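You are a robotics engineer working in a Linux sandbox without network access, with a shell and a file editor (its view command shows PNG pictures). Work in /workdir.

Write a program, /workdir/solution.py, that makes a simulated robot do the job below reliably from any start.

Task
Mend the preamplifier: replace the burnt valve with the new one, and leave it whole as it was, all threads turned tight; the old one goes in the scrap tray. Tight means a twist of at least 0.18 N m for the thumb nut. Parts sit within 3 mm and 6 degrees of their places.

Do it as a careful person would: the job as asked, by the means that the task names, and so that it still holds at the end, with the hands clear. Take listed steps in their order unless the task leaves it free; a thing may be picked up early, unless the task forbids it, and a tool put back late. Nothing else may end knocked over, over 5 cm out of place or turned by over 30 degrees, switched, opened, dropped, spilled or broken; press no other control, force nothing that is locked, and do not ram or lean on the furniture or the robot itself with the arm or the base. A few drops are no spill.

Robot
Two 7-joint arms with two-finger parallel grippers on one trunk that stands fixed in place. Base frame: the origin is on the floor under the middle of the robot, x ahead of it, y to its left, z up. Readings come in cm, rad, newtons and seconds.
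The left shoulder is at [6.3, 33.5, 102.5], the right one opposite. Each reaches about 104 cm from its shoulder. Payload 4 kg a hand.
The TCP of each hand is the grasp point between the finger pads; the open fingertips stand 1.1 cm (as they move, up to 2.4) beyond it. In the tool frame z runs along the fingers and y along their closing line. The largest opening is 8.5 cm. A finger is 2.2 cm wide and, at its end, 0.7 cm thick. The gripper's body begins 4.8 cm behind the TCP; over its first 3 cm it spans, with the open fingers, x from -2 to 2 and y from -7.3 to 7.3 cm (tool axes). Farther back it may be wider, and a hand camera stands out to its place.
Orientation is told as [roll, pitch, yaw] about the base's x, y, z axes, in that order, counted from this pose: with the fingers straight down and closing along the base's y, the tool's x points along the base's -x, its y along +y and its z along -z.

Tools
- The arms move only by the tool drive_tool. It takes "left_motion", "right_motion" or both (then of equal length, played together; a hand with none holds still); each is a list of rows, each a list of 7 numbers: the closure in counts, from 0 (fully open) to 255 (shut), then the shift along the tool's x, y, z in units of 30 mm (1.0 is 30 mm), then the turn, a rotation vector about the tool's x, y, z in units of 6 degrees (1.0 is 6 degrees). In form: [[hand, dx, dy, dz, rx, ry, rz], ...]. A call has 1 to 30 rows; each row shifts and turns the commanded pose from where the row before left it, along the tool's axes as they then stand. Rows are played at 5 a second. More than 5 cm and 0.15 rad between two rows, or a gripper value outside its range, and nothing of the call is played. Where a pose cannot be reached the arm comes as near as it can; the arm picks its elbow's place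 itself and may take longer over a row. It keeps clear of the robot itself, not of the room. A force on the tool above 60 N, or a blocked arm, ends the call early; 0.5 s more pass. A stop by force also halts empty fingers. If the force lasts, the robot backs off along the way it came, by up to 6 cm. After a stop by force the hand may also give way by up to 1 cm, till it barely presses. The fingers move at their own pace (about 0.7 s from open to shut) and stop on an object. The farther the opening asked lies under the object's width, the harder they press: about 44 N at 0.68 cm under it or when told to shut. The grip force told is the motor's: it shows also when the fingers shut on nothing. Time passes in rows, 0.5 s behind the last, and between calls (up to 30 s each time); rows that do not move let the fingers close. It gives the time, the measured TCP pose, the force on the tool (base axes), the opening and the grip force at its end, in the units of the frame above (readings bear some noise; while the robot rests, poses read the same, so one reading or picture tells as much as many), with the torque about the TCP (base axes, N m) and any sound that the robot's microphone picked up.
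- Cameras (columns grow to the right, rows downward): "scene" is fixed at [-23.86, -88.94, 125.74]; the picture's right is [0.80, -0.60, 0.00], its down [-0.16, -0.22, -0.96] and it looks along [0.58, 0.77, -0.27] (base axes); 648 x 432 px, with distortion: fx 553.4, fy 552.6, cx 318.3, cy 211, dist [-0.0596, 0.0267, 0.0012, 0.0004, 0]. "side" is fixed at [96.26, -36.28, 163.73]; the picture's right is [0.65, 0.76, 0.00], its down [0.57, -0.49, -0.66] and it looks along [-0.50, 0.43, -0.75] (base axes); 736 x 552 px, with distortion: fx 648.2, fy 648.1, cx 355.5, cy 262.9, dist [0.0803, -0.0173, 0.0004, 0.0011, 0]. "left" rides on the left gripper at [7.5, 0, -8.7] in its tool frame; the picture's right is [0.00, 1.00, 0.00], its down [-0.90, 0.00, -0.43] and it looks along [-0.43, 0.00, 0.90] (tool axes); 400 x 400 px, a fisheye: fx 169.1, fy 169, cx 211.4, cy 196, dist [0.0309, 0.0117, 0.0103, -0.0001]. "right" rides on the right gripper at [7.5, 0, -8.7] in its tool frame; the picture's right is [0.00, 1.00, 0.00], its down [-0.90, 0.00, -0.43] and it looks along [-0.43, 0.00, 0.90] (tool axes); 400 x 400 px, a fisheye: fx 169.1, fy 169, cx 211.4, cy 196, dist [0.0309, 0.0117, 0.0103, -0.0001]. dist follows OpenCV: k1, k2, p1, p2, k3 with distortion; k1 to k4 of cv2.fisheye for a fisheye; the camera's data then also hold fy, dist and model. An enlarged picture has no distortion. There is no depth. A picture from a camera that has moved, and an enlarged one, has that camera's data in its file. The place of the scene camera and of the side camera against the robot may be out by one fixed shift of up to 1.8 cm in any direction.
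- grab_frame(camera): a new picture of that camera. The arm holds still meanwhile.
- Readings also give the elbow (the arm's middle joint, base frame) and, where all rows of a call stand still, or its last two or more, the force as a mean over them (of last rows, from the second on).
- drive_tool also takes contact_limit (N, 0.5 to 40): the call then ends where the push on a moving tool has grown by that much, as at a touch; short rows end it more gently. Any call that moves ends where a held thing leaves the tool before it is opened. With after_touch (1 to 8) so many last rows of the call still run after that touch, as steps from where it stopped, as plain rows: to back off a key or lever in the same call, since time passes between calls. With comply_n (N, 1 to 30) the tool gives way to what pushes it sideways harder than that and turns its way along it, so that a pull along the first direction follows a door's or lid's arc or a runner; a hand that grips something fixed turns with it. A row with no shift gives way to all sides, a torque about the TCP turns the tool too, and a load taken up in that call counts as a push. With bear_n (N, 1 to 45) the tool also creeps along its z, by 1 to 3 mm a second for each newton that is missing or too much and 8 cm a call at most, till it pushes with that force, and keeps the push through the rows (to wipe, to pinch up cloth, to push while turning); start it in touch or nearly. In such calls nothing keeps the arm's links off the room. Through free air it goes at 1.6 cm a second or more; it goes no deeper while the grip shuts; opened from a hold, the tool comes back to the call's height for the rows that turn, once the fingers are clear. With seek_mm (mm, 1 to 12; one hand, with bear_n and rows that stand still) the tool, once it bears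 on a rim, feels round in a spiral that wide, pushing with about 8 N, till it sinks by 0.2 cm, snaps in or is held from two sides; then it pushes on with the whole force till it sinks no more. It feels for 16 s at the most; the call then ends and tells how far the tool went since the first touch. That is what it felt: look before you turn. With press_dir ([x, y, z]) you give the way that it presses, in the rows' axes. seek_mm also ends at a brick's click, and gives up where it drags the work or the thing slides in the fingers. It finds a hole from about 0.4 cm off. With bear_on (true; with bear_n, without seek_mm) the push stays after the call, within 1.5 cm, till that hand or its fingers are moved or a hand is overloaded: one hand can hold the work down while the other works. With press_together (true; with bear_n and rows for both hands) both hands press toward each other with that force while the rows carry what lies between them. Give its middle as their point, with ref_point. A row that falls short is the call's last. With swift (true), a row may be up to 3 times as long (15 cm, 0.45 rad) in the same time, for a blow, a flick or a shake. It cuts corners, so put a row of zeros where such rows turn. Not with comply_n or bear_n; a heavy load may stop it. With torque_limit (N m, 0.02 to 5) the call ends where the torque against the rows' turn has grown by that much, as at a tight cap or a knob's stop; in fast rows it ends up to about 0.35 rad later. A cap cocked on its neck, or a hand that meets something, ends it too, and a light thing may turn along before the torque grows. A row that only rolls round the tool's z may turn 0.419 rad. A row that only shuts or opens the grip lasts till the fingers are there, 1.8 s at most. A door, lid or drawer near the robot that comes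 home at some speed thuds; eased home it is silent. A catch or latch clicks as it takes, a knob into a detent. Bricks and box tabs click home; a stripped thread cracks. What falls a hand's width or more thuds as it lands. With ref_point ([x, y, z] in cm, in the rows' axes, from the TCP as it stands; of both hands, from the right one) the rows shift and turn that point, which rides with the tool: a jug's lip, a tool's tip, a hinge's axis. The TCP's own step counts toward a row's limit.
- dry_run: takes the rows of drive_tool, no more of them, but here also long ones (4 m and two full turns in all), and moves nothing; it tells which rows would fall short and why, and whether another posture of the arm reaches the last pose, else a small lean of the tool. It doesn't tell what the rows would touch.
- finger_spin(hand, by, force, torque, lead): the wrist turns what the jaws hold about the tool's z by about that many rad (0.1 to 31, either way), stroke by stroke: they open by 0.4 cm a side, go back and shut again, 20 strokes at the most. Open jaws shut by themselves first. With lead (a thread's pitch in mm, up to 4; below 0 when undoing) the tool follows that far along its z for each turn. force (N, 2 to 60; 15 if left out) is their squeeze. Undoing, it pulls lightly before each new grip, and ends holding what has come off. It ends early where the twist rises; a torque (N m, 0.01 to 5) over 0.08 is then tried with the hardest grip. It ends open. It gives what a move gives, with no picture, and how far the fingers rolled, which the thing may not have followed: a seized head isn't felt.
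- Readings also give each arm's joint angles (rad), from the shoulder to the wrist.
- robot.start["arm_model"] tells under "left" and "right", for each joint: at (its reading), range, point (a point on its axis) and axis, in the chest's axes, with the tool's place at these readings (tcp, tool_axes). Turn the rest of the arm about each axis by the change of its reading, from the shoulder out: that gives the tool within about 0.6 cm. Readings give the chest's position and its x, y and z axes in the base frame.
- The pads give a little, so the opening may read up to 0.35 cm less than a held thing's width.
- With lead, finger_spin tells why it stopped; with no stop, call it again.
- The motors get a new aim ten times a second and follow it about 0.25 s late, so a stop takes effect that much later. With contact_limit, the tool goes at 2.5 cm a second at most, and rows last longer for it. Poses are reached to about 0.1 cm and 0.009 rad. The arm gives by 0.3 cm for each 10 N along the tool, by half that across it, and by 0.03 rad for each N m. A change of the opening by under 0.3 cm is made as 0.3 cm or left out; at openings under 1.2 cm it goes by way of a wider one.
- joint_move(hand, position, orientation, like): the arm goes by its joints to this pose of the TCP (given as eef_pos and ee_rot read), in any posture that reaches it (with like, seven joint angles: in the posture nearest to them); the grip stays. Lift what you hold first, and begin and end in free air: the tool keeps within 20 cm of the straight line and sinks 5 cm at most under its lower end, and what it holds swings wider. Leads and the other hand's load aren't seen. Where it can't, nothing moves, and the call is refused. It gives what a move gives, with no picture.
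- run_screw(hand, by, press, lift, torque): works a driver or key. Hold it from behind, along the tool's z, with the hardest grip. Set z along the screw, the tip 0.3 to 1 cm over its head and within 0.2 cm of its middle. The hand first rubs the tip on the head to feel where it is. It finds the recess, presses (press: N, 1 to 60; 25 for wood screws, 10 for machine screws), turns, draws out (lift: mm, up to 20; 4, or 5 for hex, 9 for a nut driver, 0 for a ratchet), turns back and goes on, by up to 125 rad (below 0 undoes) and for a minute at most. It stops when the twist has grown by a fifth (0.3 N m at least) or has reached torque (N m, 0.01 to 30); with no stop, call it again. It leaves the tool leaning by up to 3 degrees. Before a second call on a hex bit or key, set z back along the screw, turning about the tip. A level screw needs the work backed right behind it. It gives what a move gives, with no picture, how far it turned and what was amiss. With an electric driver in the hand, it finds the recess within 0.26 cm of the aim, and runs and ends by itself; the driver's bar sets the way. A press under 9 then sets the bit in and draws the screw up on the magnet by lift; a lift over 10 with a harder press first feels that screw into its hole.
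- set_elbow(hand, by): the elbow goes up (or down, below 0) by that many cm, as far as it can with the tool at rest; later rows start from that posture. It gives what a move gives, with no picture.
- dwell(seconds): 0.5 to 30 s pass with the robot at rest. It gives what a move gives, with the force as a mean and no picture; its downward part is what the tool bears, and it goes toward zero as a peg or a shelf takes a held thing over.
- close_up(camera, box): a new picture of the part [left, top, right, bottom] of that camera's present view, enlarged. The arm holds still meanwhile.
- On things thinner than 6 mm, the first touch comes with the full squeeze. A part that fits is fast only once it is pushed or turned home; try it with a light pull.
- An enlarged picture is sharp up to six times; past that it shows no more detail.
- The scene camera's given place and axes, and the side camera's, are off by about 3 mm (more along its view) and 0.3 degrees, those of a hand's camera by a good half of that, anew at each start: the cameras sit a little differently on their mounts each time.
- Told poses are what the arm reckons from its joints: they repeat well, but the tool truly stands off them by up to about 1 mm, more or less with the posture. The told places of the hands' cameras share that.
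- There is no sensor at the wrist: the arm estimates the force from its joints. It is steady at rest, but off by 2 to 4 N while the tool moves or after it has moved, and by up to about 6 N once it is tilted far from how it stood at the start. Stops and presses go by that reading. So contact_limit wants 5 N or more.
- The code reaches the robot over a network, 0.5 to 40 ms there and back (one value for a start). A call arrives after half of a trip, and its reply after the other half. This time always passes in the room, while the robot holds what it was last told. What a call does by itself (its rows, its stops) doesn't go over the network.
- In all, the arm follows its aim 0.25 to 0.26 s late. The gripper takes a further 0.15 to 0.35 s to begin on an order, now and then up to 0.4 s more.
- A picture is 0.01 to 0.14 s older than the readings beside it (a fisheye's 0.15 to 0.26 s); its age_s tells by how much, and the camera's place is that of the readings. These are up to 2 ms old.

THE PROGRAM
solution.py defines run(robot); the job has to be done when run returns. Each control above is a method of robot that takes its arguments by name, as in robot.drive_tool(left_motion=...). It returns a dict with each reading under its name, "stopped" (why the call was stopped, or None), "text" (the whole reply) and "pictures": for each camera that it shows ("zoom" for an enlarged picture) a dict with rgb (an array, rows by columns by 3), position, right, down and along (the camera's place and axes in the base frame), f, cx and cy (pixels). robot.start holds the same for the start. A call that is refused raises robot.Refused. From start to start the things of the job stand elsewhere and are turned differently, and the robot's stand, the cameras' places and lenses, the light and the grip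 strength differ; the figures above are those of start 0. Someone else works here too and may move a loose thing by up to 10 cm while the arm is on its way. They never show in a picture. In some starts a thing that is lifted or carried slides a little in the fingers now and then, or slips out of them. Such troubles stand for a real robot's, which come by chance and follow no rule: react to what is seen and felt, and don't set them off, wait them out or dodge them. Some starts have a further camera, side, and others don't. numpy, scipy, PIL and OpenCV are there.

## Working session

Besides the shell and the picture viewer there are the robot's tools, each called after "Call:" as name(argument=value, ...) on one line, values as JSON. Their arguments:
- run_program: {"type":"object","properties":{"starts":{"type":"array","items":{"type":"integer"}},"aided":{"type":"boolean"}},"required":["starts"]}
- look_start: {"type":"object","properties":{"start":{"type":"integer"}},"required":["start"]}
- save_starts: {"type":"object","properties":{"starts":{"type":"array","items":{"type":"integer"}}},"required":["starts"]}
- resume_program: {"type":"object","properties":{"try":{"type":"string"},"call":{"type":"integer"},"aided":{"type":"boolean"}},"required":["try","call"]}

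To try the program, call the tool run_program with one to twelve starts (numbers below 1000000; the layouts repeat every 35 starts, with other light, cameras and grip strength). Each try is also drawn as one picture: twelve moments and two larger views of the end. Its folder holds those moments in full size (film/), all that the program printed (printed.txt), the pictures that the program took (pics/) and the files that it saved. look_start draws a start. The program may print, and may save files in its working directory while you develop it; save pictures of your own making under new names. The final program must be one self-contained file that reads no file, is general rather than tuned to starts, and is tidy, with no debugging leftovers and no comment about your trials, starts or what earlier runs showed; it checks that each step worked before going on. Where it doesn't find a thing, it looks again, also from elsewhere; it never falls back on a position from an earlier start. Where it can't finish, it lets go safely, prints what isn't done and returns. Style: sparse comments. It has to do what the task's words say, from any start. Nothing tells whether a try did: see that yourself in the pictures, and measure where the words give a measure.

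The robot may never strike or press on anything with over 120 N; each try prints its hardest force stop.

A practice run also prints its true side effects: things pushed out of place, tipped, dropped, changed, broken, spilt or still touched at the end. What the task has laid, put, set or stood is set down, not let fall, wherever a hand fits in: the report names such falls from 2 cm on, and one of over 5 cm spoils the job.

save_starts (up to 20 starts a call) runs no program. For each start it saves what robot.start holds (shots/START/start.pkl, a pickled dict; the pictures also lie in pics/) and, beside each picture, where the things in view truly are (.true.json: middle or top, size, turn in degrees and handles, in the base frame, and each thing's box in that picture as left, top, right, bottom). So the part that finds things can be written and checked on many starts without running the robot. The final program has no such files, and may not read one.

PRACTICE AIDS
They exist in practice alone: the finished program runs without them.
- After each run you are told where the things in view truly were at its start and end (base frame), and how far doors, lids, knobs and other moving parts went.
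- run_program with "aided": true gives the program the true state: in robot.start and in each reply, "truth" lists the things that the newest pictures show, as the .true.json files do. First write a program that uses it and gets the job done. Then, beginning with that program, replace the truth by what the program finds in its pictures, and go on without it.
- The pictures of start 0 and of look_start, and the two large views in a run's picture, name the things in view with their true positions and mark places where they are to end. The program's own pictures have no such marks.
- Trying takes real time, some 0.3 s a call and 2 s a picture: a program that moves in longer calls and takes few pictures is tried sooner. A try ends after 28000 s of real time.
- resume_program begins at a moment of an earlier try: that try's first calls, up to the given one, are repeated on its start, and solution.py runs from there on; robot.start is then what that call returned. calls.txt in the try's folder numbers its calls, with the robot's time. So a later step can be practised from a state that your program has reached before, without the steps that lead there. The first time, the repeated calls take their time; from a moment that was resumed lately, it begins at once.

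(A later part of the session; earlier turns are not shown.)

```bash
cd /workdir && cat src/35_fit.py src/40_arm.py src/45_board.py
```

```text
def nudged(T, x):
    return T @ pose(x[:3], turn(x[3:]))


def trace(view, outline, T):
    """Pixels of an outline, its normals there, and how they move along these as the pose changes."""
    points, tangents = outline(apply(inv(T), view.eye)).transpose(1, 0, 2)
    steps = [tangents, *np.eye(3), *(np.cross(axis, points) for axis in np.eye(3))]
    pixels = view.project(apply(T, points))
    motion = (view.project(apply(T, np.array([points + 1e-3 * step for step in steps]))) - pixels) / 1e-3
    normals = motion[0, :, ::-1] * (1, -1) / (np.linalg.norm(motion[0], axis=1, keepdims=True) + 1e-9)
    return pixels, normals, (motion[1:] * normals).sum(2).T


def nearest_edges(view, pixels, normals, reach):
    """Offset and strength of the best edge across each outline point."""
    offsets = np.linspace(-reach, reach, 25)
    along = np.repeat(normals[:, None, ::-1] * (1, -1), len(offsets), 1)
    strength = view.edge_strength(pixels[:, None] + offsets[:, None] * normals[:, None], along, 1 + reach // 8)
    before, here, after = strength[:, :-2], strength[:, 1:-1], strength[:, 2:]
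    merit = np.log1p(here / 0.03) * (here > before) * (here >= after) * np.exp(-(offsets[1:-1] / reach) ** 2)
    at = np.arange(len(pixels)), merit.argmax(1)
    between = (after - before)[at] / (2 * (2 * here - before - after)[at] + 1e-9)
    return offsets[at[1] + 1] + np.clip(between, -1, 1) * reach / 12, here[at] * (merit[at] > 0)


def refine(view, outline, T, slack, reach, x):
    """Pull an outline onto the picture's edges; `slack` is how well T is known, in its own axes.

    Gives the pose and the share of the outline that lies on edges."""
    prior = np.diag(1 / np.maximum(slack, 1e-6) ** 2)
    for reach in (reach, 0.7 * reach, 4.0, 3.0, 3.0, 3.0):
        pixels, normals, motion = trace(view, outline, nudged(T, x))
        seen = view.sample(view.mask(), pixels[None])[0] > 0.9
        if seen.mean() < 0.25:
            return T, 0.0
        miss, strength = nearest_edges(view, pixels[seen], normals[seen], reach)
        firm, motion, step = np.clip(strength / 0.05 - 0.2, 0, 1), motion[seen], np.zeros(6)
        variance = 1 + 0.03 ** 2 * (motion[:, :2] ** 2).sum(1).mean()
        for _ in range(4):
            weight = firm * 20 / seen.sum() / variance / (1 + ((miss - motion @ step) / (0.3 * reach)) ** 2)
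            step = np.linalg.solve(motion.T * weight @ motion + prior, motion.T * weight @ miss - prior @ x)
        x = x + step
    return nudged(T, x), np.sum(firm / (1 + ((miss - motion @ step) / 2) ** 4)) / max(seen.sum(), 0.6 * len(seen))


def search(view, outline, T, span, count):
    """The best matches on a grid of poses within `span` of T, and the grid's step in pixels."""
    extent = np.multiply(span, np.sqrt((trace(view, outline, T)[2] ** 2).mean(0)))
    step = 3.0
    while np.prod(2 * np.round(extent / step) + 1) > 40000:
        step *= 1.15
    sizes = 2 * np.round(extent / step).astype(int) + 1
    ticks = [np.linspace(-s, s, n) if n > 1 else [0.0] for s, n in zip(span, sizes)]
    shifts, turns = (np.array(list(itertools.product(*part))) for part in (ticks[:3], ticks[3:]))
    scores = np.zeros((len(shifts), len(turns)))
    for k, vector in enumerate(turns):
        edges = moved(outline, pose(R=turn(vector)))(apply(inv(T), view.eye))
        points, tangents = edges[np.linspace(0, len(edges) - 1, 70).astype(int)].transpose(1, 0, 2)
        for part in np.array_split(np.arange(len(shifts)), len(shifts) // 5000 + 1):
            pixels, ahead = (view.project(apply(T, p + shifts[part, None])) for p in (points, points + 0.01 * tangents))
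            strength = view.edge_strength(pixels, ahead - pixels, round(0.5 * step, 1))
            scores[part, k] = np.log1p(np.minimum(strength, 0.4) / 0.03).mean(1)
    peaks = scores * (scores == maximum_filter(scores.reshape(sizes), 3).reshape(scores.shape))
    best = zip(*np.unravel_index(np.argsort(-peaks, axis=None)[:count], peaks.shape))
    return [np.r_[shifts[i], turns[k]] for i, k in best if peaks[i, k] > 0], step


def matches(view, outline, T, span, slack=None, count=4):
    """Fitted poses within `span` of T with their shares, the best first."""
    slack = np.array(span if slack is None else slack, float)
    starts, step = search(view, outline, T, span, count)
    fits = [refine(view, outline, T, slack, max(5.0, 1.5 * step), x) for x in [np.zeros(6), *starts]]
    return sorted(fits, key=lambda fit: -fit[1])


def finger_length(width):
    return np.sqrt(5.7 ** 2 - (width / 2 - 0.63) ** 2) - 3.33


def hand_blocks(width):
    """Corners of the pads, the links and the palm in the tool's frame."""
    inner, tip = width / 2, finger_length(width)
    pad = block((-1.15, 1.15), (inner, inner + 0.8), (tip - 3.8, tip))
    link = np.vstack([block((-1.4, 1.4), (inner + 0.6, inner + 1.6), [tip - 2.0]),
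                      block((-2.0, 2.0), (min(inner, 1.3), inner + 3.3), [-4.8])])[[0, 4, 1, 5, 2, 6, 3, 7]]
    return [pad, link, pad * (1, -1, 1), link * (1, -1, 1), block((-3.8, 2.0), (-6, 6), (-8, -5.3))]


@functools.cache
def hand_points(width):
    """Points all over the hand, with its camera, its rear box and the wrist."""
    blocks = hand_blocks(width)[:4] + [block((-6.2, 9.3), (-2, 2), (-12, -7.2)), block((4, 8.5), (-4.7, 4.7), (-17, -13.5)),
                                       block((-1.8, 1.8), (-6.4, 6.4), (-8, -5.3))]
    blocks += [block((-r, r), (-r, r), (z - 4, z)) for r, z in ((4.2, -8), (4.8, -14), (5.4, -20), (6, -26))]
    mixes = [np.column_stack([1 - t, t]) for t in (np.linspace(0, 1, n) for n in (9, 4, 3))]
    return np.vstack([np.einsum('ia,jb,kc,abcd->ijkd', *mixes, b.reshape(2, 2, 2, 3)).reshape(-1, 3) for b in blocks])


class Arm:
    def __init__(self, robot, readings, side):
        self.robot, self.readings, self.side = robot, readings, side
        chest = pose(readings['chest position'], np.transpose(readings['chest axes']))
        model = readings['arm_model'][side]
        self.shoulder = apply(chest, model['point'][1])
        self.signs = np.resize([-np.sign(model['axis'][0][2]), 1], 7)
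        self.closure, self.load, self.error, self.calibrated, self.still = 0, None, np.zeros(6), False, True
        self.lens = readings['pictures'][side]
        self.mount = inv(self.pose) @ pose(self.lens['position'], np.transpose([self.lens[k] for k in CAMERA_AXES]))

    def read(self, name):
        return np.array(self.readings[f'{self.side}_{name}'])

    @property
    def pose(self):
        return pose(self.read('eef_pos'), Rotation.from_euler('xyz', self.read('ee_rot')).as_matrix() @ DOWN)

    @property
    def width(self):
        return float(self.read('gripper_width'))

    @property
    def lost_load(self):
        return self.load is not None and self.width < self.load.size[1] - 0.6

    def call(self, control, **arguments):
        if 'camera' in arguments and not self.still:
            self.call('dwell', seconds=0.5)
        self.still = control == 'dwell' or 'camera' in arguments
        try:
            reply = getattr(self.robot, control)(**arguments)
        except self.robot.Refused as refusal:
            raise Trouble(f'{control} was refused: {refusal}') from None
        self.readings.update(reply)
        return reply

    def posture(self, T):
        """The wrist's distance from the shoulder and the joint angles, with the elbow straight up."""
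        way = apply(T, (0, 0, -HAND_LENGTH)) - self.shoulder
        reach, azimuth = np.linalg.norm(way), np.arctan2(way[1], way[0])
        cosine = (UPPER_ARM ** 2 + reach ** 2 - FOREARM ** 2) / (2 * UPPER_ARM * reach)
        slant = np.arccos(way[2] / reach) - np.arccos(np.clip(cosine, -1, 1))
        upper = np.array([np.sin(slant) * np.cos(azimuth), np.sin(slant) * np.sin(azimuth), np.cos(slant)])
        fore = way - UPPER_ARM * upper
        fore /= np.linalg.norm(fore)
        x, y, z = fore @ T[:3, :3]
        bend = np.arccos(np.clip(upper @ fore, -1, 1))
        return reach, self.signs * (-azimuth, slant, 0, bend, 0, np.arccos(z), np.arctan2(-y, x))

    def strain(self, T):
        reach, q = self.posture(T)
        if reach > 73.0 or abs(q[6]) > 2.7 or q[5] > 1.95 or q[3] > 2.45:
            return np.inf
        return 0.15 * max(reach - 68, 0) ** 2 + max(abs(q[6]) - 1.6, 0) + 10 * max(0.3 - q[1], 0)

    def within_reach(self, T, reach=69.0):
        way = apply(T, (0, 0, -HAND_LENGTH)) - self.shoulder
        excess = 1 - np.sqrt(max(reach ** 2 - way[2] ** 2, 0)) / np.hypot(*way[:2])
        return shift(*(-max(excess, 0) * way[:2])) @ T

    def outward(self, point):
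        way = point - self.shoulder
        return np.arctan2(way[1], way[0])

    def rows(self, T, step):
        """Rows of a straight move that rolls the last joint the way it can go."""
        here = self.pose
        D = here[:3, :3].T @ T[:3, :3]
        roll = yaw_of(D)
        if abs(roll) > 0.3:
            needed = self.signs[6] * (self.posture(T)[1][6] - self.read('joint angles')[6])
            roll += 2 * np.pi * round((needed - roll) / (2 * np.pi))
        swing, way = turn_of(D @ turn(-UP * roll)), (T - here)[:3, 3]
        n = int(max(1, np.ceil(np.linalg.norm(way) / step), np.ceil((abs(roll) + np.linalg.norm(swing)) / 0.14)))
        axes = [here[:3, :3] @ turn(swing * i / n) @ turn(UP * roll * i / n) for i in range(n + 1)]
        return [[*(way @ a / n / 3), *np.degrees(turn_of(a.T @ b)) / 6] for a, b in zip(axes, axes[1:])]

    def drive(self, rows, **options):
        rows = [[self.closure, *map(float, row)] for row in rows]
        for first in range(0, len(rows), 30):
            reply = self.call('drive_tool', **{f'{self.side}_motion': rows[first:first + 30]}, **options)
            if self.lost_load:
                raise Trouble(f'the {self.load.name} left the fingers')
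            if reply['stopped']:
                break
        return reply

    def at(self, T, distance=0.4, angle=0.04):
        return all(np.less(gap(self.pose, T), (distance, angle)))

    def go(self, T, step=None):
        for _ in range(2):
            if not self.at(T, 0.03, 0.003):
                stopped = self.drive(self.rows(T, step or (2.0 if self.load else 3.5)))['stopped']
                if stopped:
                    raise Trouble(stopped)
            if self.at(T):
                return
        raise Trouble(f'the {self.side} hand falls short')

    def settle(self, T):
        """Work the play out of the last millimetre."""
        for _ in range(3):
            if self.at(T, 0.05, 0.006):
                break
            self.drive([0.6 * np.array(row) for row in self.rows(T, 1.0)])

    def feel(self, T, step=0.2, limit=6.0):
        """Move toward T; tells whether a touch ended the move."""
        return bool(self.drive(self.rows(T, step), contact_limit=limit)['stopped'])

    def ease(self, T):
        """Go to T where something might be in the way."""
        for _ in range(3):
            before = self.pose
            if not self.feel(T, 0.5, 8.0) or self.at(T, 0.15):
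                return self.go(T)
            if self.at(before):
                break
        raise Trouble(f'something is in the way of the {self.side} hand')

    def press(self, force, **options):
        return self.drive([[0] * 6] * 10, bear_n=force, press_dir=(-UP @ self.pose[:3, :3]).tolist(), **options)

    def swing(self, T):
        """Go to T by the joints, into the plain posture."""
        self.call('joint_move', hand=self.side, position=T[:3, 3].tolist(), like=self.posture(T)[1].tolist(),
                  orientation=Rotation.from_matrix(T[:3, :3] @ DOWN).as_euler('xyz').tolist())

    def jaws(self, width):
        self.closure = int(np.clip(255 * (1 - width / FULL_OPENING), 0, 255))
        self.drive([[0] * 6])

    def view(self, picture, of_load=False):
        blocks = hand_blocks(self.width)
        if self.load and not of_load:
            blocks.append(apply(self.load.in_hand, self.load.corners))
        return View(picture, self.error, [apply(self.pose, corners) for corners in blocks])

    def look(self, camera=None):
        picture = self.call('grab_frame', camera=camera or self.side)['pictures'][camera or self.side]
        return View(picture) if camera else self.view(picture)

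    def close_up(self, outline, T, margin=1.0, of_load=False):
        """An enlarged picture of an outline at T, with a margin in cm."""
        camera = self.pose @ self.mount
        whole = View({**self.lens, 'position': camera[:3, 3], **dict(zip(CAMERA_AXES, camera[:3, :3].T))})
        points = apply(T, outline(apply(inv(T), whole.eye))[:, 0])
        pixels = whole.project(points[:, None] + apply(pose(R=T[:3, :3]), margin * block((-1, 1), (-1, 1), [0])))
        size = self.lens['rgb'].shape[0]
        low, high = np.clip([pixels.min((0, 1)), pixels.max((0, 1))], 0, size)
        half = np.clip((high - low).max() / 2, size / 12, 0.38 * size)
        middle = np.clip((low + high) / 2, half, size - half)
        box = np.round([*(middle - half), *(middle + half)]).astype(int).tolist()
        return self.view(self.call('close_up', camera=self.side, box=box)['pictures']['zoom'], of_load)


def board_guesses(views):
    """Poses of the amplifier's frame at which the pictures show a blue mat with a gap in its middle."""
    xs, ys = np.arange(-20.0, 120), np.arange(-110.0, 110)
    grid = plane(np.eye(4), np.arange(-45.0, 46), np.arange(-45.0, 46))
    guesses = []
    for height in range(68, 88, 3):
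        blue, red, seen = np.zeros((3, len(ys), len(xs)), np.float32)
        for view in views:
            rgb, visible = view.colours(plane(np.eye(4), xs, ys, height))
            visible &= rgb.max(-1) > 12
            blue, red, seen = blue + blueness(rgb) * visible, red + redness(rgb) * visible, seen + visible
        blue, red = blue / (seen + 0.3), red / (seen + 0.3)
        for yaw in np.radians(np.arange(-180, 180, 4)):
            u, v, _ = np.moveaxis(apply(inv(shift(y=BOARD_Y)) @ yawed(-yaw), grid), -1, 0)
            inside = np.minimum(33 - abs(u), 9 - abs(v))
            mat = 1.0 * ((inside > 0) & (abs(u) > 13)) - 0.8 * ((inside < -1) & (inside > -5)) - 0.5 * (
                (abs(u) < 10) & (abs(v) < 6))
            tray = 1.0 * ((inside > 0) & (u > 18))
            score = sum(cv2.filter2D(image, -1, kernel, borderType=cv2.BORDER_CONSTANT)
                        for image, kernel in ((blue, mat), (red, tray)))
            score *= np.add.outer(ys * np.cos(yaw), -xs * np.sin(yaw)) > 0
            row, column = np.unravel_index(score.argmax(), score.shape)
            guesses.append((score.max(), shift(xs[column], ys[row], height) @ yawed(yaw)))
    return [T for _, T in sorted(guesses, key=lambda guess: -guess[0])[:3]]
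```

```bash
cd /workdir && cat src/50_bench.py
```

```text
class Part:
    """A loose part. `rise` is the TCP's height over its top in the grip, `home` its place in the amplifier."""

    def __init__(self, name, outline, size, rise=0.0, home=None, spots=()):
        self.name, self.outline, self.size, self.rise, self.home, self.spots = name, outline, size, rise, home, spots
        self.round = size[0] == size[1]
        self.opening = min(size[1] + (1.8 if size[1] < 5 else 3), FULL_OPENING)
        self.corners = block((-size[0] / 2, size[0] / 2), (-size[1] / 2, size[1] / 2), (-size[2], 0))
        self.seated, self.pose, self.in_hand = home is not None, None, None

    @property
    def lying(self):
        return self.pose[2, 2] < 0.5

    def sightings(self, view, T, reach, spin, count=4):
        """Where a picture shows the part near T and at T's height: poses, shares and lines of sight."""
        frame = level(T)
        outline, span = moved(self.outline, inv(frame) @ T), np.array([reach, reach, 0, 0, 0, spin])
        for found, share in matches(view, outline, frame, span, span + (0, 0, 0.4, 0, 0, 0), count):
            ray = (found[:3, 3] - view.eye) / (found[2, 3] - view.eye[2])
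            yield shift(*ray * (T - found)[2, 3]) @ found @ inv(frame) @ T, share, ray


class Bench:
    """What stands where, and the looking that keeps this up to date."""

    def __init__(self, robot):
        readings = dict(robot.start)
        self.arms = [Arm(robot, readings, side) for side in ('left', 'right')]
        self.arm = self.amp = self.board = self.burnt = None
        nut_spots = ((-19.5, 1), (-28.5, 1), (25, 7.5), (31, 7.5), (17, -4))
        self.nuts = [Part(f'{side} nut', nut_outline, (2.6, 2.6, 1.6), 1.1, shift(x, 0, NUT_TOP), nut_spots)
                     for side, x in (('left', -STUD_X), ('right', STUD_X))]
        self.cage = Part('cage', cage_outline, (21, 5.6, 8.95), -0.35, shift(z=CAGE_TOP), ((-24, -4.3), (-24, 7)))
        self.bar = Part('clamp bar', bar_outline, (19, 3.4, 0.8), 1.7, shift(z=BAR_TOP), ((-24, 7.4), (-24, 5.4), (-24, -5)))
        self.valves = [Part('valve', valve_outline, (2.8, 2.8, 7.8), -1.6, shift(x, 0, VALVE_TOP)) for x in SOCKET_X]
        self.new = Part('new valve', valve_outline, (2.8, 2.8, 7.8), -1.6)
        self.tray = Part('tray', tray_outline, (11.5, 8.5, 3.0))
        self.parts = [*self.nuts, self.cage, self.bar, *self.valves, self.new, self.tray]

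    def place_amplifier(self, T):
        self.amp = T
        for part in self.parts:
            if part.seated:
                part.pose = T @ part.home

    def stud(self, nut):
        return self.amp @ shift(nut.home[0, 3], 0, STUD_TOP)

    def amplifier_outline(self):
        boxes = [((-10.3, 5, 4), (-2.2, 9.4, 9.2)), ((1.6, 5.5, 4), (4.4, 8.3, 9)), ((6.1, 5.5, 4), (8.9, 8.3, 9)),
                 ((-8.8, -1.5, 4), (8.8, 1.5, VALVE_TOP))]
        pieces = [moved(nut_outline, nut.home) if nut.seated else moved(stud_outline, inv(self.amp) @ self.stud(nut))
                  for nut in self.nuts]
        for cover in [part for part in (self.cage, self.bar) if part.seated][:1]:
            pieces.append(moved(cover.outline, cover.home))
            boxes.append(apply(cover.home, cover.corners)[[0, -1]] + ((-0.2,), (0.2,)))
        return joined(behind(chassis_outline, boxes), *pieces)

    def obstacles(self, but):
        """Upright boxes, each as the pose of its top and its half sizes; beside the board, room is left for others."""
        boxes = [(self.amp @ shift(x, y, z), half) for x, y, z, *half in (
            (0, 2.5, DECK_TOP, 12, 7.5), (5.25, -5.6, 3, 3.2, 0.7), (-6.25, 7.2, 9.3, 4.1, 2.2), (5.25, 6.9, 9, 3.7, 1.5),
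            (-STUD_X, 0, STUD_TOP, 0.6, 0.6), (STUD_X, 0, STUD_TOP, 0.6, 0.6))]
        boxes += [(self.board @ shift(x, y, z), half) for x, y, z, *half in (
            (17.5, 6.4, 1.4, 2, 2), (0, 33.5, 7, 80, 20), (-59, 12, 30, 20, 20))]
        boxes += [(self.tray.pose @ shift(s * x, s * y), half)
                  for x, y, *half in ((5.6, 0, 0.15, 4.25), (0, 4.1, 5.75, 0.15)) for s in (-1, 1)]
        for part in self.parts:
            if part not in (but, self.tray):
                corners = apply(inv(level(part.pose)) @ part.pose, part.corners)
                low, high = corners.min(0), corners.max(0)
                boxes.append((level(part.pose) @ shift(*(low + high)[:2] / 2, high[2]), (high - low)[:2] / 2))
        return np.array([inv(T) for T, _ in boxes]), np.array([(*half, 0) for _, half in boxes])

    @staticmethod
    def clearance(points, obstacles):
        frames, halves = obstacles
        local = points @ frames[:, :3, :3].transpose(0, 2, 1) + frames[:, None, :3, 3]
        local[..., :2] = abs(local[..., :2])
        return (local - halves[:, None]).max(2).min()

    def raised(self, T, part=None, grip=None):
        """T, lifted till the hand and its load pass over everything on the board."""
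        points = hand_points(3.0)
        part = part or (self.arm and self.arm.load)
        if part:
            points = np.vstack([points, apply(part.in_hand if grip is None else inv(grip), part.corners)])
        return lifted(T, max(0, self.amp[2, 3] + NUT_TOP + 1.6 - apply(T, points)[:, 2].min()))

    def rise(self):
        self.arm.go(self.raised(self.arm.pose))

    def overhead(self, T):
        return self.arm.within_reach(lifted(T, self.amp[2, 3] + 37 - T[2, 3]))

    @staticmethod
    def rest_pose(arm):
        place = arm.shoulder + (44, 6 * np.sign(arm.shoulder[1]), 13)
        return pose(place) @ hand(-np.sign(arm.shoulder[1]))

    def retire(self):
        if self.arm:
            self.rise()
            self.arm.go(self.overhead(self.arm.pose))
            self.arm.swing(self.rest_pose(self.arm))
            self.arm = None

    def travel(self, arm, T):
        """Take a hand to T by way of the free air over the board."""
        if arm is not self.arm:
            self.retire()
            self.arm = arm
            arm.go(self.overhead(T))
        if np.hypot(*(T - arm.pose)[:2, 3]) > 1.5 or gap(T, arm.pose)[1] > 0.12:
            self.rise()
            arm.go(self.raised(T))
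        (arm.go if self.raised(T)[2, 3] < T[2, 3] + 0.5 else arm.ease)(T)

    def nearest_arm(self, point):
        return min(self.arms, key=lambda arm: (not arm.calibrated, np.linalg.norm(point - arm.shoulder)))

    @staticmethod
    def viewpoint(arm, point, height, turned=0.0, lean=0.0):
        return arm.within_reach(pose(point + UP * height) @ hand(arm.outward(point) + turned, lean))

    def camera_over(self, arm, T, point):
        """Take a hand, turned like T, to where its camera is over a point, but not past the board's left end."""
        T = self.raised(T)
        T = shift(*(point - (T @ arm.mount)[:3, 3])[:2]) @ T
        T = shift(*self.amp[:3, 0] * max(0, -30 - (inv(self.amp) @ T)[0, 3])) @ T
        self.travel(arm, arm.within_reach(T, 72))

    def find_amplifier(self):
        """Find the board in whole pictures, then the amplifier from near by."""
        views = [arm.look() for arm in self.arms] + [self.arms[0].look('scene')]
        for arm in self.arms:
            arm.swing(self.rest_pose(arm))
        self.arm = None
        for guess in board_guesses(views):
            self.place_amplifier(guess)
            arm = self.nearest_arm(guess[:3, 3])
            self.travel(arm, self.viewpoint(arm, guess[:3, 3], 29, np.sign(-arm.shoulder[1])))
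            if self.fit_amplifier((3, 3, 2, 0, 0, 0.1)):
                return
        raise Trouble('the amplifier was not found')

    def fit_amplifier(self, span):
        outline = self.amplifier_outline()
        T, share = matches(self.arm.close_up(outline, self.amp, span[0]), outline, self.amp, span)[0]
        if share > 0.55:
            self.place_amplifier(T)
        return share > 0.55

    def sight_amplifier(self):
        if not (self.fit_amplifier((1, 1, 0.01, 0, 0, 0.03)) or self.fit_amplifier((11, 11, 0.01, 0, 0, 0.5))):
            raise Trouble('the amplifier is not in sight')

    def calibrate(self, arm):
        """Work out how the hand's camera sits on its mount, from the nuts as seen from several sides."""
        seen = []
        for turned, lean, height in ((-2.1, 0, 22), (-0.7, 0.35, 22), (0, 0, 27), (0.7, -0.35, 22), (2.1, 0, 22)):
            self.travel(arm, self.viewpoint(arm, self.amp[:3, 3], height, turned, lean))
            for k, nut in enumerate(self.nuts):
                view = arm.close_up(nut_outline, nut.pose)
                T, share, _ = next(nut.sightings(view, nut.pose, 0.9, 0))
                if share > 0.5:
                    seen.append((view.picture, k, view.project(T[:3, 3])))

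        def misses(x):
            places = x[6:].reshape(2, 3)
            angles = [(View(picture, x[:6]).project(places[k]) - pixel) / picture['f'] for picture, k, pixel in seen]
            return np.r_[np.ravel(angles) / 0.0015, x[:3] / 0.15, x[3:6] / 0.0025]

        guess = np.concatenate([np.zeros(6)] + [nut.pose[:3, 3] for nut in self.nuts])
        fit = least_squares(misses, guess, loss='soft_l1', x_scale='jac')
        left, right = fit.x[6:].reshape(2, 3)
        if len(seen) < 6 or np.median(abs(fit.fun)) > 1.5 or abs(np.linalg.norm(right - left) - 2 * STUD_X) > 0.25:
            raise Trouble('the nuts were not seen well')
        arm.error, arm.calibrated = fit.x[:6], True
        self.place_amplifier(pose((left + right) / 2 - NUT_TOP * UP) @ yawed(np.arctan2(*(right - left)[1::-1])))

    def survey(self):
        if not (self.arm and self.fit_amplifier((3, 3, 2, 0, 0, 0.1))):
            self.find_amplifier()
        middle = self.amp[:3, 3]
        for arm in sorted(self.arms, key=lambda arm: arm is not self.arm):
            if not arm.calibrated and np.hypot(*(middle - arm.shoulder)[:2]) < 84:
                self.calibrate(arm)
        self.board = self.amp
        self.new.pose, self.tray.pose = self.board @ shift(17.5, 6.4, 7.9), self.board @ shift(27.2, -1.6, 3.0)

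    def sight(self, part, reach=1.0, need=0.55):
        """Look for a part near its last place; gives the line of sight if it is there."""
        view = self.arm.close_up(part.outline, part.pose, reach + 0.3)
        spin = 0 if part.round and not part.lying else reach / 10
        T, share, ray = next(part.sightings(view, part.pose, reach, spin))
        if share > need:
            part.pose = T
            return ray
        return None

    def locate(self, arm, part, grip):
        """Look at a part from straight above and on the hand's way to it; tells whether it is near its last place."""
        before, sights = part.pose, []
        self.camera_over(arm, before @ grip, before[:3, 3])
        arm.jaws(part.opening)
        while (ray := self.sight(part)) is not None:
            if gap(before, part.pose)[0] > 0.9:
                return False
            sights.append((part.pose[:3, 3], ray))
            if len(sights) == 2:
                (first, steep), (second, slant) = sights
                climb = (first - second) @ (slant - steep) / (np.sum((slant - steep) ** 2) + 0.01)
                part.pose = shift(*climb * slant[:2], climb * (abs(climb) > 0.2)) @ part.pose
                return abs(climb) < 0.7
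            self.travel(arm, lifted(part.pose @ grip, max(3.4 - part.rise, 2.5)))
        self.hunt(part)
        return False

    def resting_poses(self, part, spot):
        """Ways in which a loose part may rest near a spot, each with the turn that is to be searched."""
        tops = [0.0]
        if self.clearance(spot[None] * (1, 1, 0), self.obstacles(part)) < 6 and part is not self.tray:
            tops += [DECK_TOP] + [cover.home[2, 3] for cover in (self.cage, self.bar) if cover.seated][:1]
        for top in tops:
            T = shift(*spot[:2], self.amp[2, 3] + top) @ yawed(yaw_of(part.pose))
            for spin in (0,) if part.round else (0.2, np.pi / 2):
                yield lifted(T, part.size[2]), spin
            if part in (self.new, self.burnt):
                yield lifted(T, 1.5) @ pitched(np.pi / 2), np.pi

    def hunt(self, part):
        """Search for a part round its last place, from several sides, and then all along the board."""
        last, obstacles = part.pose, self.obstacles(part)
        if part.seated:
            self.camera_over(self.arm, self.arm.pose, self.amp[:3, 3])
            self.sight_amplifier()
            if self.sight(part) is not None:
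                return
        spots = [last[:3, 3]] * 2 + [apply(self.board, (x, -2, 0)) for x in (-28, -14, 0, 14, 28, 44)]
        for spot, turned in zip(spots, itertools.cycle((-1.0, 1.0))):
            arm = self.arm if self.arm.load else self.nearest_arm(spot)
            self.camera_over(arm, self.viewpoint(arm, spot * (1, 1, 0), self.amp[2, 3] + 20, turned), spot)
            view = arm.close_up(part.outline, shift(*spot[:2], self.amp[2, 3] + part.size[2]), 13)
            found = [sighting for T, spin in self.resting_poses(part, spot) for sighting in part.sightings(view, T, 13, spin, 8)]
            for T, share, _ in sorted(found, key=lambda sighting: -sighting[1])[:8]:
                part.pose = T
                taken = part.round and self.clearance(apply(T, [(0, 0, -0.7 * part.size[2])]), obstacles) < 0
                if share > 0.5 and not taken and self.sight(part, need=0.65) is not None:
                    part.seated = False
                    return
            part.pose = last
        raise Trouble(f'the {part.name} was not found')

    def sight_load(self):
        """Measure how the load sits in the fingers, which may have let it slide."""
        arm, part = self.arm, self.arm.load
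        outline = moved(part.outline, part.in_hand)
        view = arm.close_up(outline, arm.pose, 0.8, of_load=True)
        T, share = matches(view, outline, arm.pose, (1, 0, 1, 0, 0.2, 0), (0.08, 0.04, 0.4, 0.004, 0.08, 0.004))[0]
        if share > 0.45:
            part.in_hand = inv(arm.pose) @ T @ part.in_hand

    def sight_target(self, outline, T):
        """The exact place of a stud or a socket."""
        view = self.arm.close_up(outline, T, 0.5)
        found, share = matches(view, outline, T, (0.2, 0.2, 0, 0, 0, 0), (0.15, 0.15, 0.01, 0, 0, 0))[0]
        return found if share > 0.5 else T

    def find_burnt_valve(self):
        """The burnt valve's top is milky; a sound one's is a mirror and full of contrast."""
        arm = self.nearest_arm(self.amp[:3, 3])
        for turned in (1.0, -1.0, 0.0):
            self.travel(arm, self.viewpoint(arm, self.amp[:3, 3], 21, turned * np.sign(-arm.shoulder[1])))
            self.sight_amplifier()
            view = arm.close_up(lambda eye: rectangle(12, 3, VALVE_TOP), self.amp)
            contrasts = []
            for valve in self.valves:
                disc = plane(valve.pose, *[np.linspace(-0.7, 0.7, 25)] * 2, -1.2)
                low, high = np.percentile(view.colours(disc)[0].sum(-1) + 10, (15, 85))
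                contrasts.append(np.log(high / low))
            first, second, _ = np.argsort(contrasts)
            if contrasts[first] < 0.65 * contrasts[second]:
                self.burnt = self.valves[first]
                self.burnt.name, self.burnt.outline, self.new.home = 'burnt valve', burnt_outline, self.burnt.home
                return
        raise Trouble('no valve looks burnt')

    def sight_tray(self, T):
        self.camera_over(self.arm, T, self.tray.pose[:3, 3])
        if self.sight(self.tray, 2.0) is None:
            self.hunt(self.tray)

    def tray_is_filled(self):
        self.sight_tray(self.viewpoint(self.arm, self.tray.pose[:3, 3], 15))
        view = self.arm.close_up(tray_outline, self.tray.pose)
        rgb, visible = view.colours(plane(self.tray.pose, np.linspace(-4.5, 4.5, 40), np.linspace(-3, 3, 30), -1.5))
        return redness(rgb)[visible].mean() < 0.85
```

```bash
cd /workdir && cat src/60_job.py dev/hook.py
```

```text
class Job(Bench):
    def grips(self, part):
        """Ways to hold a part: its pose, the tool's pose in its frame, and a cost."""
        if part.lying:
            for angle, lean in itertools.product((0, np.pi), (0, 0.4, -0.4, 0.7, -0.7, 0.85, -0.85)):
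                tool = pose(apply(part.pose, (0, 0, -2.6)) + 1.1 * UP) @ hand(yaw_of(part.pose) + angle, lean)
                yield part.pose, inv(part.pose) @ tool, abs(lean)
            return
        for lean in (0,) if part in self.nuts else (0, 0.1, -0.1, 0.2, -0.2, 0.3, -0.3, 0.4):
            rise = part.rise + (1.1 * abs(np.sin(lean)) - 2.3 * (1 - np.cos(lean)) if part is self.bar else 0)
            for angle in HEADINGS if part.round else (0, np.pi):
                if part.round:
                    start = pose(part.pose[:3, 3]) @ yawed(yaw_of(self.amp) + angle)
                    yield start, shift(z=rise) @ hand(0, lean), 15 * abs(lean)
                else:
                    yield part.pose, shift(z=rise) @ hand(angle, lean), 15 * abs(lean)

    def cost(self, arm, part, T, grip, obstacles):
        tool = T @ grip
        strain = arm.strain(tool) + arm.strain(self.raised(tool, part, grip))
        if strain == np.inf:
            return strain
        points = apply(tool, hand_points(part.opening))
        room = self.clearance(points, obstacles)
        if room < 0.1 or points[:, 2].min() < min(self.amp[2, 3], *apply(T, part.corners)[:, 2]):
            return np.inf
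        return strain + 3 * max(1.2 - room, 0)

    def best_place(self, arm, part, start, grip, places):
        obstacles = self.obstacles(part)
        options = [(extra + self.cost(arm, part, T, grip, obstacles), T) for T, extra in places(start)]
        return min([(np.inf, None)] + options, key=lambda option: option[0])

    def plan(self, part, places):
        """The arm and the grip that serve best both where the part is and where it is to go."""
        obstacles, best = self.obstacles(part), (np.inf,)
        options = [(extra + (arm is not self.arm) + self.cost(arm, part, start, grip, obstacles), arm, start, grip)
                   for arm in self.arms if arm.calibrated for start, grip, extra in self.grips(part)]
        for cost, arm, start, grip in sorted(options, key=lambda option: option[0])[:40]:
            if cost < best[0]:
                cost += self.best_place(arm, part, start, grip, places)[0]
                best = min(best, (cost, arm, start, grip), key=lambda option: option[0])
        if best[0] == np.inf:
            raise Trouble(f'no hand can get at the {part.name}')
        return best[1:]

    def parking(self, part):
        """Free places on the mat."""
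        obstacles, found = self.obstacles(part), []
        for rank, spot in enumerate(part.spots):
            T = self.board @ shift(*spot, part.size[2])
            footprint = plane(T, *(np.linspace(-s / 2, s / 2, 15) for s in part.size[:2]), -part.size[2])
            if self.clearance(footprint.reshape(-1, 3), obstacles) > 0.5:
                found += [(T @ yawed(angle), 0.5 * rank) for angle in (HEADINGS if part.round else [0])]
        return lambda start: found

    def homing(self, part):
        def places(start):
            home = self.amp @ part.home
            if part in self.nuts:
                return [(home @ yawed(angle), 0) for angle in HEADINGS]
            if part.round:
                return [(pose(home[:3, 3]) @ yawed(yaw_of(start) + angle), 6 * (angle > 0)) for angle in HEADINGS]
            return [(home, 0)]
        return places

    def scrapping(self, start):
        """Poses of a valve that lies on the tray's floor, or leans far over with its pins on it."""
        floor = self.tray.pose @ shift(z=-2.6)
        return [(floor @ yawed(angle) @ shift(x, 0, z) @ pitched(-lean) @ shift(z=7.8),
                 20 * max(0.87 - lean, 0) + 2 * abs(np.sin(angle)))
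                for x, z, lean in ((3.9, 1.5, np.pi / 2), (3.3, 0.6, 0.87), (3.3, 0.55, 0.75), (3.3, 0.45, 0.6), (3.3, 0.35, 0.45))
                for angle in np.add.outer((0, np.pi), (0, 0.3, -0.3, 0.6, -0.6)).flat]

    def reach_for(self, part, places):
        """Put open fingers round a part, looking at it on the way."""
        for _ in range(5):
            arm, part.pose, grip = self.plan(part, places)
            if self.locate(arm, part, grip):
                T = part.pose @ grip
                arm.go(lifted(T, arm.pose[2, 3] - T[2, 3]))
                arm.ease(T)
                arm.settle(T)
                return arm
        raise Trouble(f'the {part.name} is not where it was')

    @staticmethod
    def grasp(arm, part):
        arm.jaws(0)
        if abs(arm.width - part.size[1] + 0.1) > 0.35:
            raise Trouble(f'the fingers missed the {part.name}')
        part.in_hand = inv(arm.pose) @ part.pose
        part.in_hand[1, 3] = 0
        arm.load, part.seated = part, False
        arm.go(lifted(arm.pose, 3.0), step=0.4)

    def take(self, part, places):
        if not (self.arm and self.arm.load):
            self.grasp(self.reach_for(part, places), part)
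        self.rise()

    def bring(self, part, places):
        """Carry the load over the best of its places, and give that place."""
        arm = self.arm
        cost, goal = self.best_place(arm, part, arm.pose @ part.in_hand, inv(part.in_hand), places)
        if cost == np.inf:
            raise Trouble(f'there is no place for the {part.name}')
        self.travel(arm, self.raised(goal @ inv(part.in_hand)))
        self.sight_load()
        return goal

    def height_over(self, goal):
        return (self.arm.pose @ self.arm.load.in_hand - goal)[2, 3]

    def hover(self, goal, height):
        """Hold the load exactly that high over its goal."""
        arm = self.arm
        self.travel(arm, lifted(goal @ inv(arm.load.in_hand), height))
        self.sight_load()
        T = lifted(goal @ inv(arm.load.in_hand), height)
        arm.go(T)
        arm.settle(T)

    def touch_down(self, goal, leeway):
        """Lower the load till it bears; tells whether it came within `leeway` of its goal."""
        for _ in range(2):
            self.arm.feel(lifted(self.arm.pose, -0.7 - self.height_over(goal)))
            if self.height_over(goal) < leeway:
                return True
        return False

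    def let_go(self):
        arm, part = self.arm, self.arm.load
        part.pose, arm.load = arm.pose @ part.in_hand, None
        arm.jaws(part.opening)

    def set_down(self, part, places):
        goal = self.bring(part, places)
        self.hover(goal, 1.5)
        if not self.touch_down(goal, 0.5):
            raise Trouble(f'something lies under the {part.name}')
        self.let_go()
        part.pose = lifted(level(part.pose), (goal - part.pose)[2, 3])
        self.rise()
        if self.sight(part) is None:
            self.hunt(part)

    def insert(self, part, goal, entry, leeway):
        """Lower the load into its place from `entry` above it, and feel for the hole if it meets a rim."""
        for attempt in range(3):
            self.hover(goal, entry)
            if self.touch_down(goal, leeway):
                return
            if attempt:
                self.arm.press(8, seek_mm=4)
                if self.touch_down(goal, leeway):
                    return
            self.arm.go(lifted(self.arm.pose, entry - self.height_over(goal)))
        raise Trouble(f'the {part.name} does not go into its place')

    def look_past_load(self, goal, aside):
        """Look at the amplifier with the load held beside its place."""
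        self.camera_over(self.arm, goal @ inv(self.arm.load.in_hand), goal[:3, 3] + aside)
        self.sight_amplifier()

    def sits_well(self, part):
        part.seated, part.pose = True, self.amp @ part.home
        arm, part.pose, grip = self.plan(part, self.homing(part))
        return self.locate(arm, part, grip) and gap(part.pose, self.amp @ part.home)[0] < 0.35

    def spin(self, nut, way, **options):
        """One bout of strokes on a nut that is on its stud; gives why it stopped."""
        arm = self.reach_for(nut, self.parking(nut) if way < 0 else self.homing(nut))
        reply = arm.call('finger_spin', hand=arm.side, by=31 * way, lead=way * 10 * PITCH, **options)
        height = nut.pose[2, 3] - self.amp[2, 3] - NUT_TOP
        turns = reply.get('fingers rolled', 0) / (2 * np.pi)
        nut.pose = lifted(nut.pose, np.clip(height - PITCH * turns, 0, THREAD) - height)
        return reply['stopped'] or ''

    def unscrew(self, nut):
        for _ in range(7):
            if 'come off' in self.spin(nut, -1, force=25):
                nut.pose = level(self.arm.pose @ hand(0)) @ shift(z=-nut.rise - 0.2)
                return self.grasp(self.arm, nut)
            self.arm.jaws(nut.opening)
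        raise Trouble(f'the {nut.name} does not come off')

    def put_aside(self, part):
        if part in self.nuts and part.seated:
            self.unscrew(part)
        self.take(part, self.parking(part))
        self.set_down(part, self.parking(part))

    def scrap_valve(self):
        valve = self.burnt
        if valve.seated or self.arm.load or not self.tray_is_filled():
            self.take(valve, self.scrapping)
            arm = self.arm
            self.sight_tray(arm.pose)
            goal, tray = self.bring(valve, self.scrapping), self.tray.pose
            self.hover(goal, 3.5)
            if self.sight(self.tray, need=0.35) is None or gap(tray, self.tray.pose)[0] > 0.6:
                raise Trouble('the tray is not where it was')
            if not self.touch_down(goal, 0.8):
                raise Trouble('the burnt valve does not reach the floor of the tray')
            self.let_go()
            arm.go(arm.pose @ shift(z=-4), step=1.0)
            valve.pose = self.tray.pose @ shift(3.9, 0, -1.1) @ pitched(np.pi / 2)
            if not self.tray_is_filled():
                raise Trouble('the burnt valve is not in the tray')

    def plug_valve(self):
        valve, places = self.new, self.homing(self.new)
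        self.take(valve, places)
        arm = self.arm
        goal = self.bring(valve, places)
        self.look_past_load(goal, 1.5 * goal[:3, 0])
        socket = self.sight_target(socket_outline, self.amp @ valve.home @ shift(z=SOCKET_TOP - VALVE_TOP))
        goal = pose(socket[:3, 3] + UP * (VALVE_TOP - SOCKET_TOP), goal[:3, :3])
        self.insert(valve, goal, 2.0, 0.75)
        if 'snap' not in str(arm.press(28).get('heard')) and not arm.feel(lifted(arm.pose, 1.5), limit=8.0):
            raise Trouble('the new valve is not fast in its socket')
        self.let_go()
        if not self.sits_well(valve):
            raise Trouble('the new valve does not sit in its socket')

    def refit(self, part):
        places = self.homing(part)
        self.take(part, places)
        self.look_past_load(self.amp @ part.home, -9 * self.amp[:3, 1])
        left, right = (self.sight_target(stud_outline, self.stud(nut))[:3, 3] for nut in self.nuts)
        self.place_amplifier(shift(*(left + right)[:2] / 2, self.amp[2, 3]) @ yawed(np.arctan2(*(right - left)[1::-1])))
        self.insert(part, self.bring(part, places), STUD_TOP - part.home[2, 3] + 1.4, 0.4)
        self.let_go()
        if not self.sits_well(part):
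            raise Trouble(f'the {part.name} does not sit in its place')

    def start_nut(self, nut):
        places = self.homing(nut)
        self.take(nut, places)
        goal = self.bring(nut, places)
        self.look_past_load(goal, 1.5 * goal[:3, 0])
        stud = self.sight_target(stud_outline, self.stud(nut))
        goal = pose(stud[:3, 3] + UP * (NUT_TOP + THREAD - STUD_TOP), goal[:3, :3])
        self.insert(nut, goal, 1.6, 0.4)
        self.let_go()
        nut.seated, nut.pose = True, goal

    def fasten(self, nut):
        """Screw a nut down till two bouts in a row end at the torque, and it is seen to sit on the cage."""
        if not nut.seated:
            self.start_nut(nut)
        stops = 0
        for _ in range(9):
            stopped = self.spin(nut, 1, force=20, torque=TIGHT)
            stops = stops + 1 if 'twist' in stopped or 'too hard' in stopped else 0
            self.arm.jaws(nut.opening)
            if stops >= 2 and self.sits_well(nut):
                return
        self.unscrew(nut)
        raise Trouble(f'the {nut.name} does not screw down')

    def recover(self):
        """Take stock after a trouble: note where a lost load fell, open empty fingers and rise."""
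        arm = self.arm
        if not arm:
            return
        arm.call('dwell', seconds=1.0)
        if arm.lost_load:
            part = arm.load
            self.let_go()
            spot = part.pose[:3, 3]
            part.seated = part.home is not None and np.hypot(*(spot - (self.amp @ part.home)[:3, 3])[:2]) < 1
            part.pose = self.amp @ part.home if part.seated else next(self.resting_poses(part, spot))[0]
        elif not arm.load:
            arm.jaws(min(max(arm.width + 1, 4.6), FULL_OPENING))
        self.rise()

    def persist(self, step, *arguments):
        for attempt in range(6):
            try:
                if attempt:
                    self.recover()
                step(*arguments)
                return True
            except Trouble as trouble:
                print(f'Trouble: {trouble}.')
        return False

    def stand_down(self):
        """Put down what is still held, on the mat, and take the hands away."""
        if self.arm and self.arm.load:
            arm, part = self.arm, self.arm.load
            start = arm.pose @ part.in_hand
            spot = self.board @ shift(*(part.spots[0] if part.spots else (17.5, 6.4)), part.size[2])
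            self.travel(arm, self.raised(pose(spot[:3, 3], start[:3, :3]) @ inv(part.in_hand)))
            self.touch_down(spot, 0.5)
            self.let_go()
        self.retire()

    def steps(self):
        yield 'find the amplifier', self.survey
        for part in (*self.nuts, self.cage, self.bar):
            yield f'take off the {part.name}', self.put_aside, part
        yield 'find the burnt valve', self.find_burnt_valve
        yield 'put the burnt valve in the tray', self.scrap_valve
        yield 'plug in the new valve', self.plug_valve
        for part in (self.bar, self.cage):
            yield f'put back the {part.name}', self.refit, part
        for nut in self.nuts:
            yield f'screw on the {nut.name}', self.fasten, nut


def run(robot):
    job = Job(robot)
    steps = list(job.steps())
    while steps and job.persist(*steps[0][1:]):
        print(f'Done: {steps.pop(0)[0]}.')
    if steps:
        print('Not done:', '; '.join(step[0] for step in steps))
    if not job.persist(job.stand_down):
        print('Not done: take the hands away.')


# ---- development only ----
import pickle as _pk, os as _os, traceback as _tb, time as _time
_REPLAY = None
_LIMIT = 9e99
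_log, _sheet, _G = [], [], {'truth': None, 'n': 0, 'job': None}
def _show(T): return '%s y%.2f t%.1f,%.1f' % (np.round(T[:3, 3], 2).tolist(), np.degrees(yaw_of(T)), *np.degrees(T[:2, 2]))
def _pack(r):
    r = dict(r)
    if r.get('pictures'): r['pictures'] = {k: {**p, 'rgb': cv2.imencode('.png', p['rgb'])[1]} for k, p in r['pictures'].items()}
    return r
def _unpack(r):
    r = dict(r)
    if r.get('pictures'): r['pictures'] = {k: {**p, 'rgb': cv2.imdecode(p['rgb'], 1)} for k, p in r['pictures'].items()}
    return r
class _Rec:
    def __init__(s, robot):
        s.robot, s.Refused, s.old = robot, robot.Refused, []
        s.start = robot.start
        if _REPLAY:
            s.old = _pk.load(open(_REPLAY[0], 'rb'))[:_REPLAY[1] + 1]; s.start = _unpack(s.old[0][2])
        _log.append(('start', {}, _pack(s.start))); _G['truth'] = s.start.get('truth')
    def __getattr__(s, name):
        def call(**k):
            n = _G['n'] = len(_log)
            if _time.time() > _LIMIT: raise SystemError('dev time limit')
            if n < len(s.old):
                if s.old[n][0] != name: print('!! replay differs', n, name, s.old[n][0])
                r = _unpack(s.old[n][2])
            else:
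                r = getattr(s.robot, name)(**k)
            _log.append((name, k, _pack(r)))
            if r.get('truth'): _G['truth'] = r['truth']
            h = k.get('hand') or ('left' if 'left_motion' in k else 'right' if 'right_motion' in k else None)
            if h:
                o = {a: b for a, b in k.items() if a in ('contact_limit', 'bear_n', 'seek_mm', 'by')}
                print('   #%d %s %s n%d %s p%s w%.2f F%s q%s' % (n, h[0], name[:5], len(k.get(h + '_motion', [])), o or '', r[h + '_eef_pos'], r[h + '_gripper_width'], r[h + '_force'], np.round(r[h + '_joint angles'], 1).tolist()),
                      *['%s=%s' % (a, r[a]) for a in ('stopped', 'heard', 'fingers rolled') if r.get(a)])
            return r
        return call
_matches = matches
def matches(v, outline, T, span, slack=None, count=4):
    m = _matches(v, outline, T, span, slack, count)
    import sys
    who = sys._getframe(1).f_code.co_name; F, share = m[0]
    if who == 'sightings':
        fr = sys._getframe(2)
        while fr.f_code.co_name.startswith('<'): fr = fr.f_back
        who = fr.f_code.co_name + ':' + fr.f_back.f_code.co_name
    job = _G['job']; P = F @ job.arm.load.in_hand if who == 'sight_load' else F
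    near = ''
    ts = [t for t in (_G['truth'] or []) if 'foot_top_z' in t]
    if who in ('fit_amplifier', 'sight_target'):
        ts = [t for t in ts if t['name'] == 'preamplifier chassis']
        if ts:
            A = shift(*ts[0]['centre'][:2], ts[0]['foot_top_z'][0]) @ yawed(np.radians(ts[0]['yaw'])) @ shift(y=-1.9)
            near = 'inA ' + _show(inv(A) @ P)
    elif ts:
        t = min(ts, key=lambda t: np.linalg.norm(np.r_[t['centre'][:2], t['foot_top_z'][1]] - P[:3, 3]))
        near = '%s err%s tilt%s' % (t['name'], np.round(P[:3, 3] - np.r_[t['centre'][:2], t['foot_top_z'][1]], 2).tolist(), t['tilt'])
    print('  fit #%d %s %s share %s moved %s | %s' % (_G['n'], who, _show(P), [round(float(s), 2) for _, s in m[:3]], _show(inv(T) @ F), near))
    im = v.rgb[..., ::-1].copy(); mk = v.mask(); im[mk < .5] = im[mk < .5] // 2 + np.uint8((60, 0, 60))
    for p in trace(v, outline, F)[0]:
        if np.abs(p).max() < 5000: cv2.circle(im, (int(p[0] * 16), int(p[1] * 16)), 12, (0, 255, 0), -1, cv2.LINE_AA, 4)
    cv2.putText(im, '%d %s %.2f' % (_G['n'], who, share), (3, 16), 0, .6, (0, 255, 255), 1)
    cv2.imwrite('fit_%04d%s.jpg' % (_G['n'], ('_%d' % len(_sheet)) * who.startswith('hunt')), im, [cv2.IMWRITE_JPEG_QUALITY, 92])
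    _sheet.append(dict(n=_G['n'], who=who, error=job.arm.error if job.arm else None, cover=v.cover, T=T, F=F, P=P, share=share, span=span, slack=slack,
                       load=job.arm and job.arm.load and job.arm.load.name, in_hand=job.arm and job.arm.load and job.arm.load.in_hand, tool=job.arm and job.arm.pose))
    return m
_init = Bench.__init__
def _i(self, robot): _G['job'] = self; _init(self, robot)
Bench.__init__ = _i
_cal = Bench.calibrate
def _c(self, arm): _cal(self, arm); print('  CAL', arm.side, np.round(arm.error[:3], 3), np.round(arm.error[3:], 4), _show(self.amp))
Bench.calibrate = _c
_loc = Bench.locate
def _l(self, arm, part, grip):
    b = part.pose; r = _loc(self, arm, part, grip)
    ts = [t for t in (_G['truth'] or []) if 'foot_top_z' in t]; e = ''
    if ts:
        t = min(ts, key=lambda t: np.linalg.norm(np.r_[t['centre'][:2], t['foot_top_z'][1]] - part.pose[:3, 3]))
        e = '%s err%s' % (t['name'], np.round(part.pose[:3, 3] - np.r_[t['centre'][:2], t['foot_top_z'][1]], 2).tolist())
    print('  LOC #%d' % _G['n'], part.name, r, _show(part.pose), 'by', np.round((part.pose - b)[:3, 3], 2).tolist(), e); return r
Bench.locate = _l
_run = run
def run(robot):
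    t = _time.time(); rec = _Rec(robot)
    try: _run(rec)
    except Exception: print(_tb.format_exc())
    _pk.dump(_log, open('log.pkl', 'wb')); _pk.dump(_sheet, open('fits.pkl', 'wb'))
    print('\n' * 40, 'calls', len(_log), 'real', round(_time.time() - t), 'began', _time.strftime('%H:%M:%S', _time.gmtime(t)))
```

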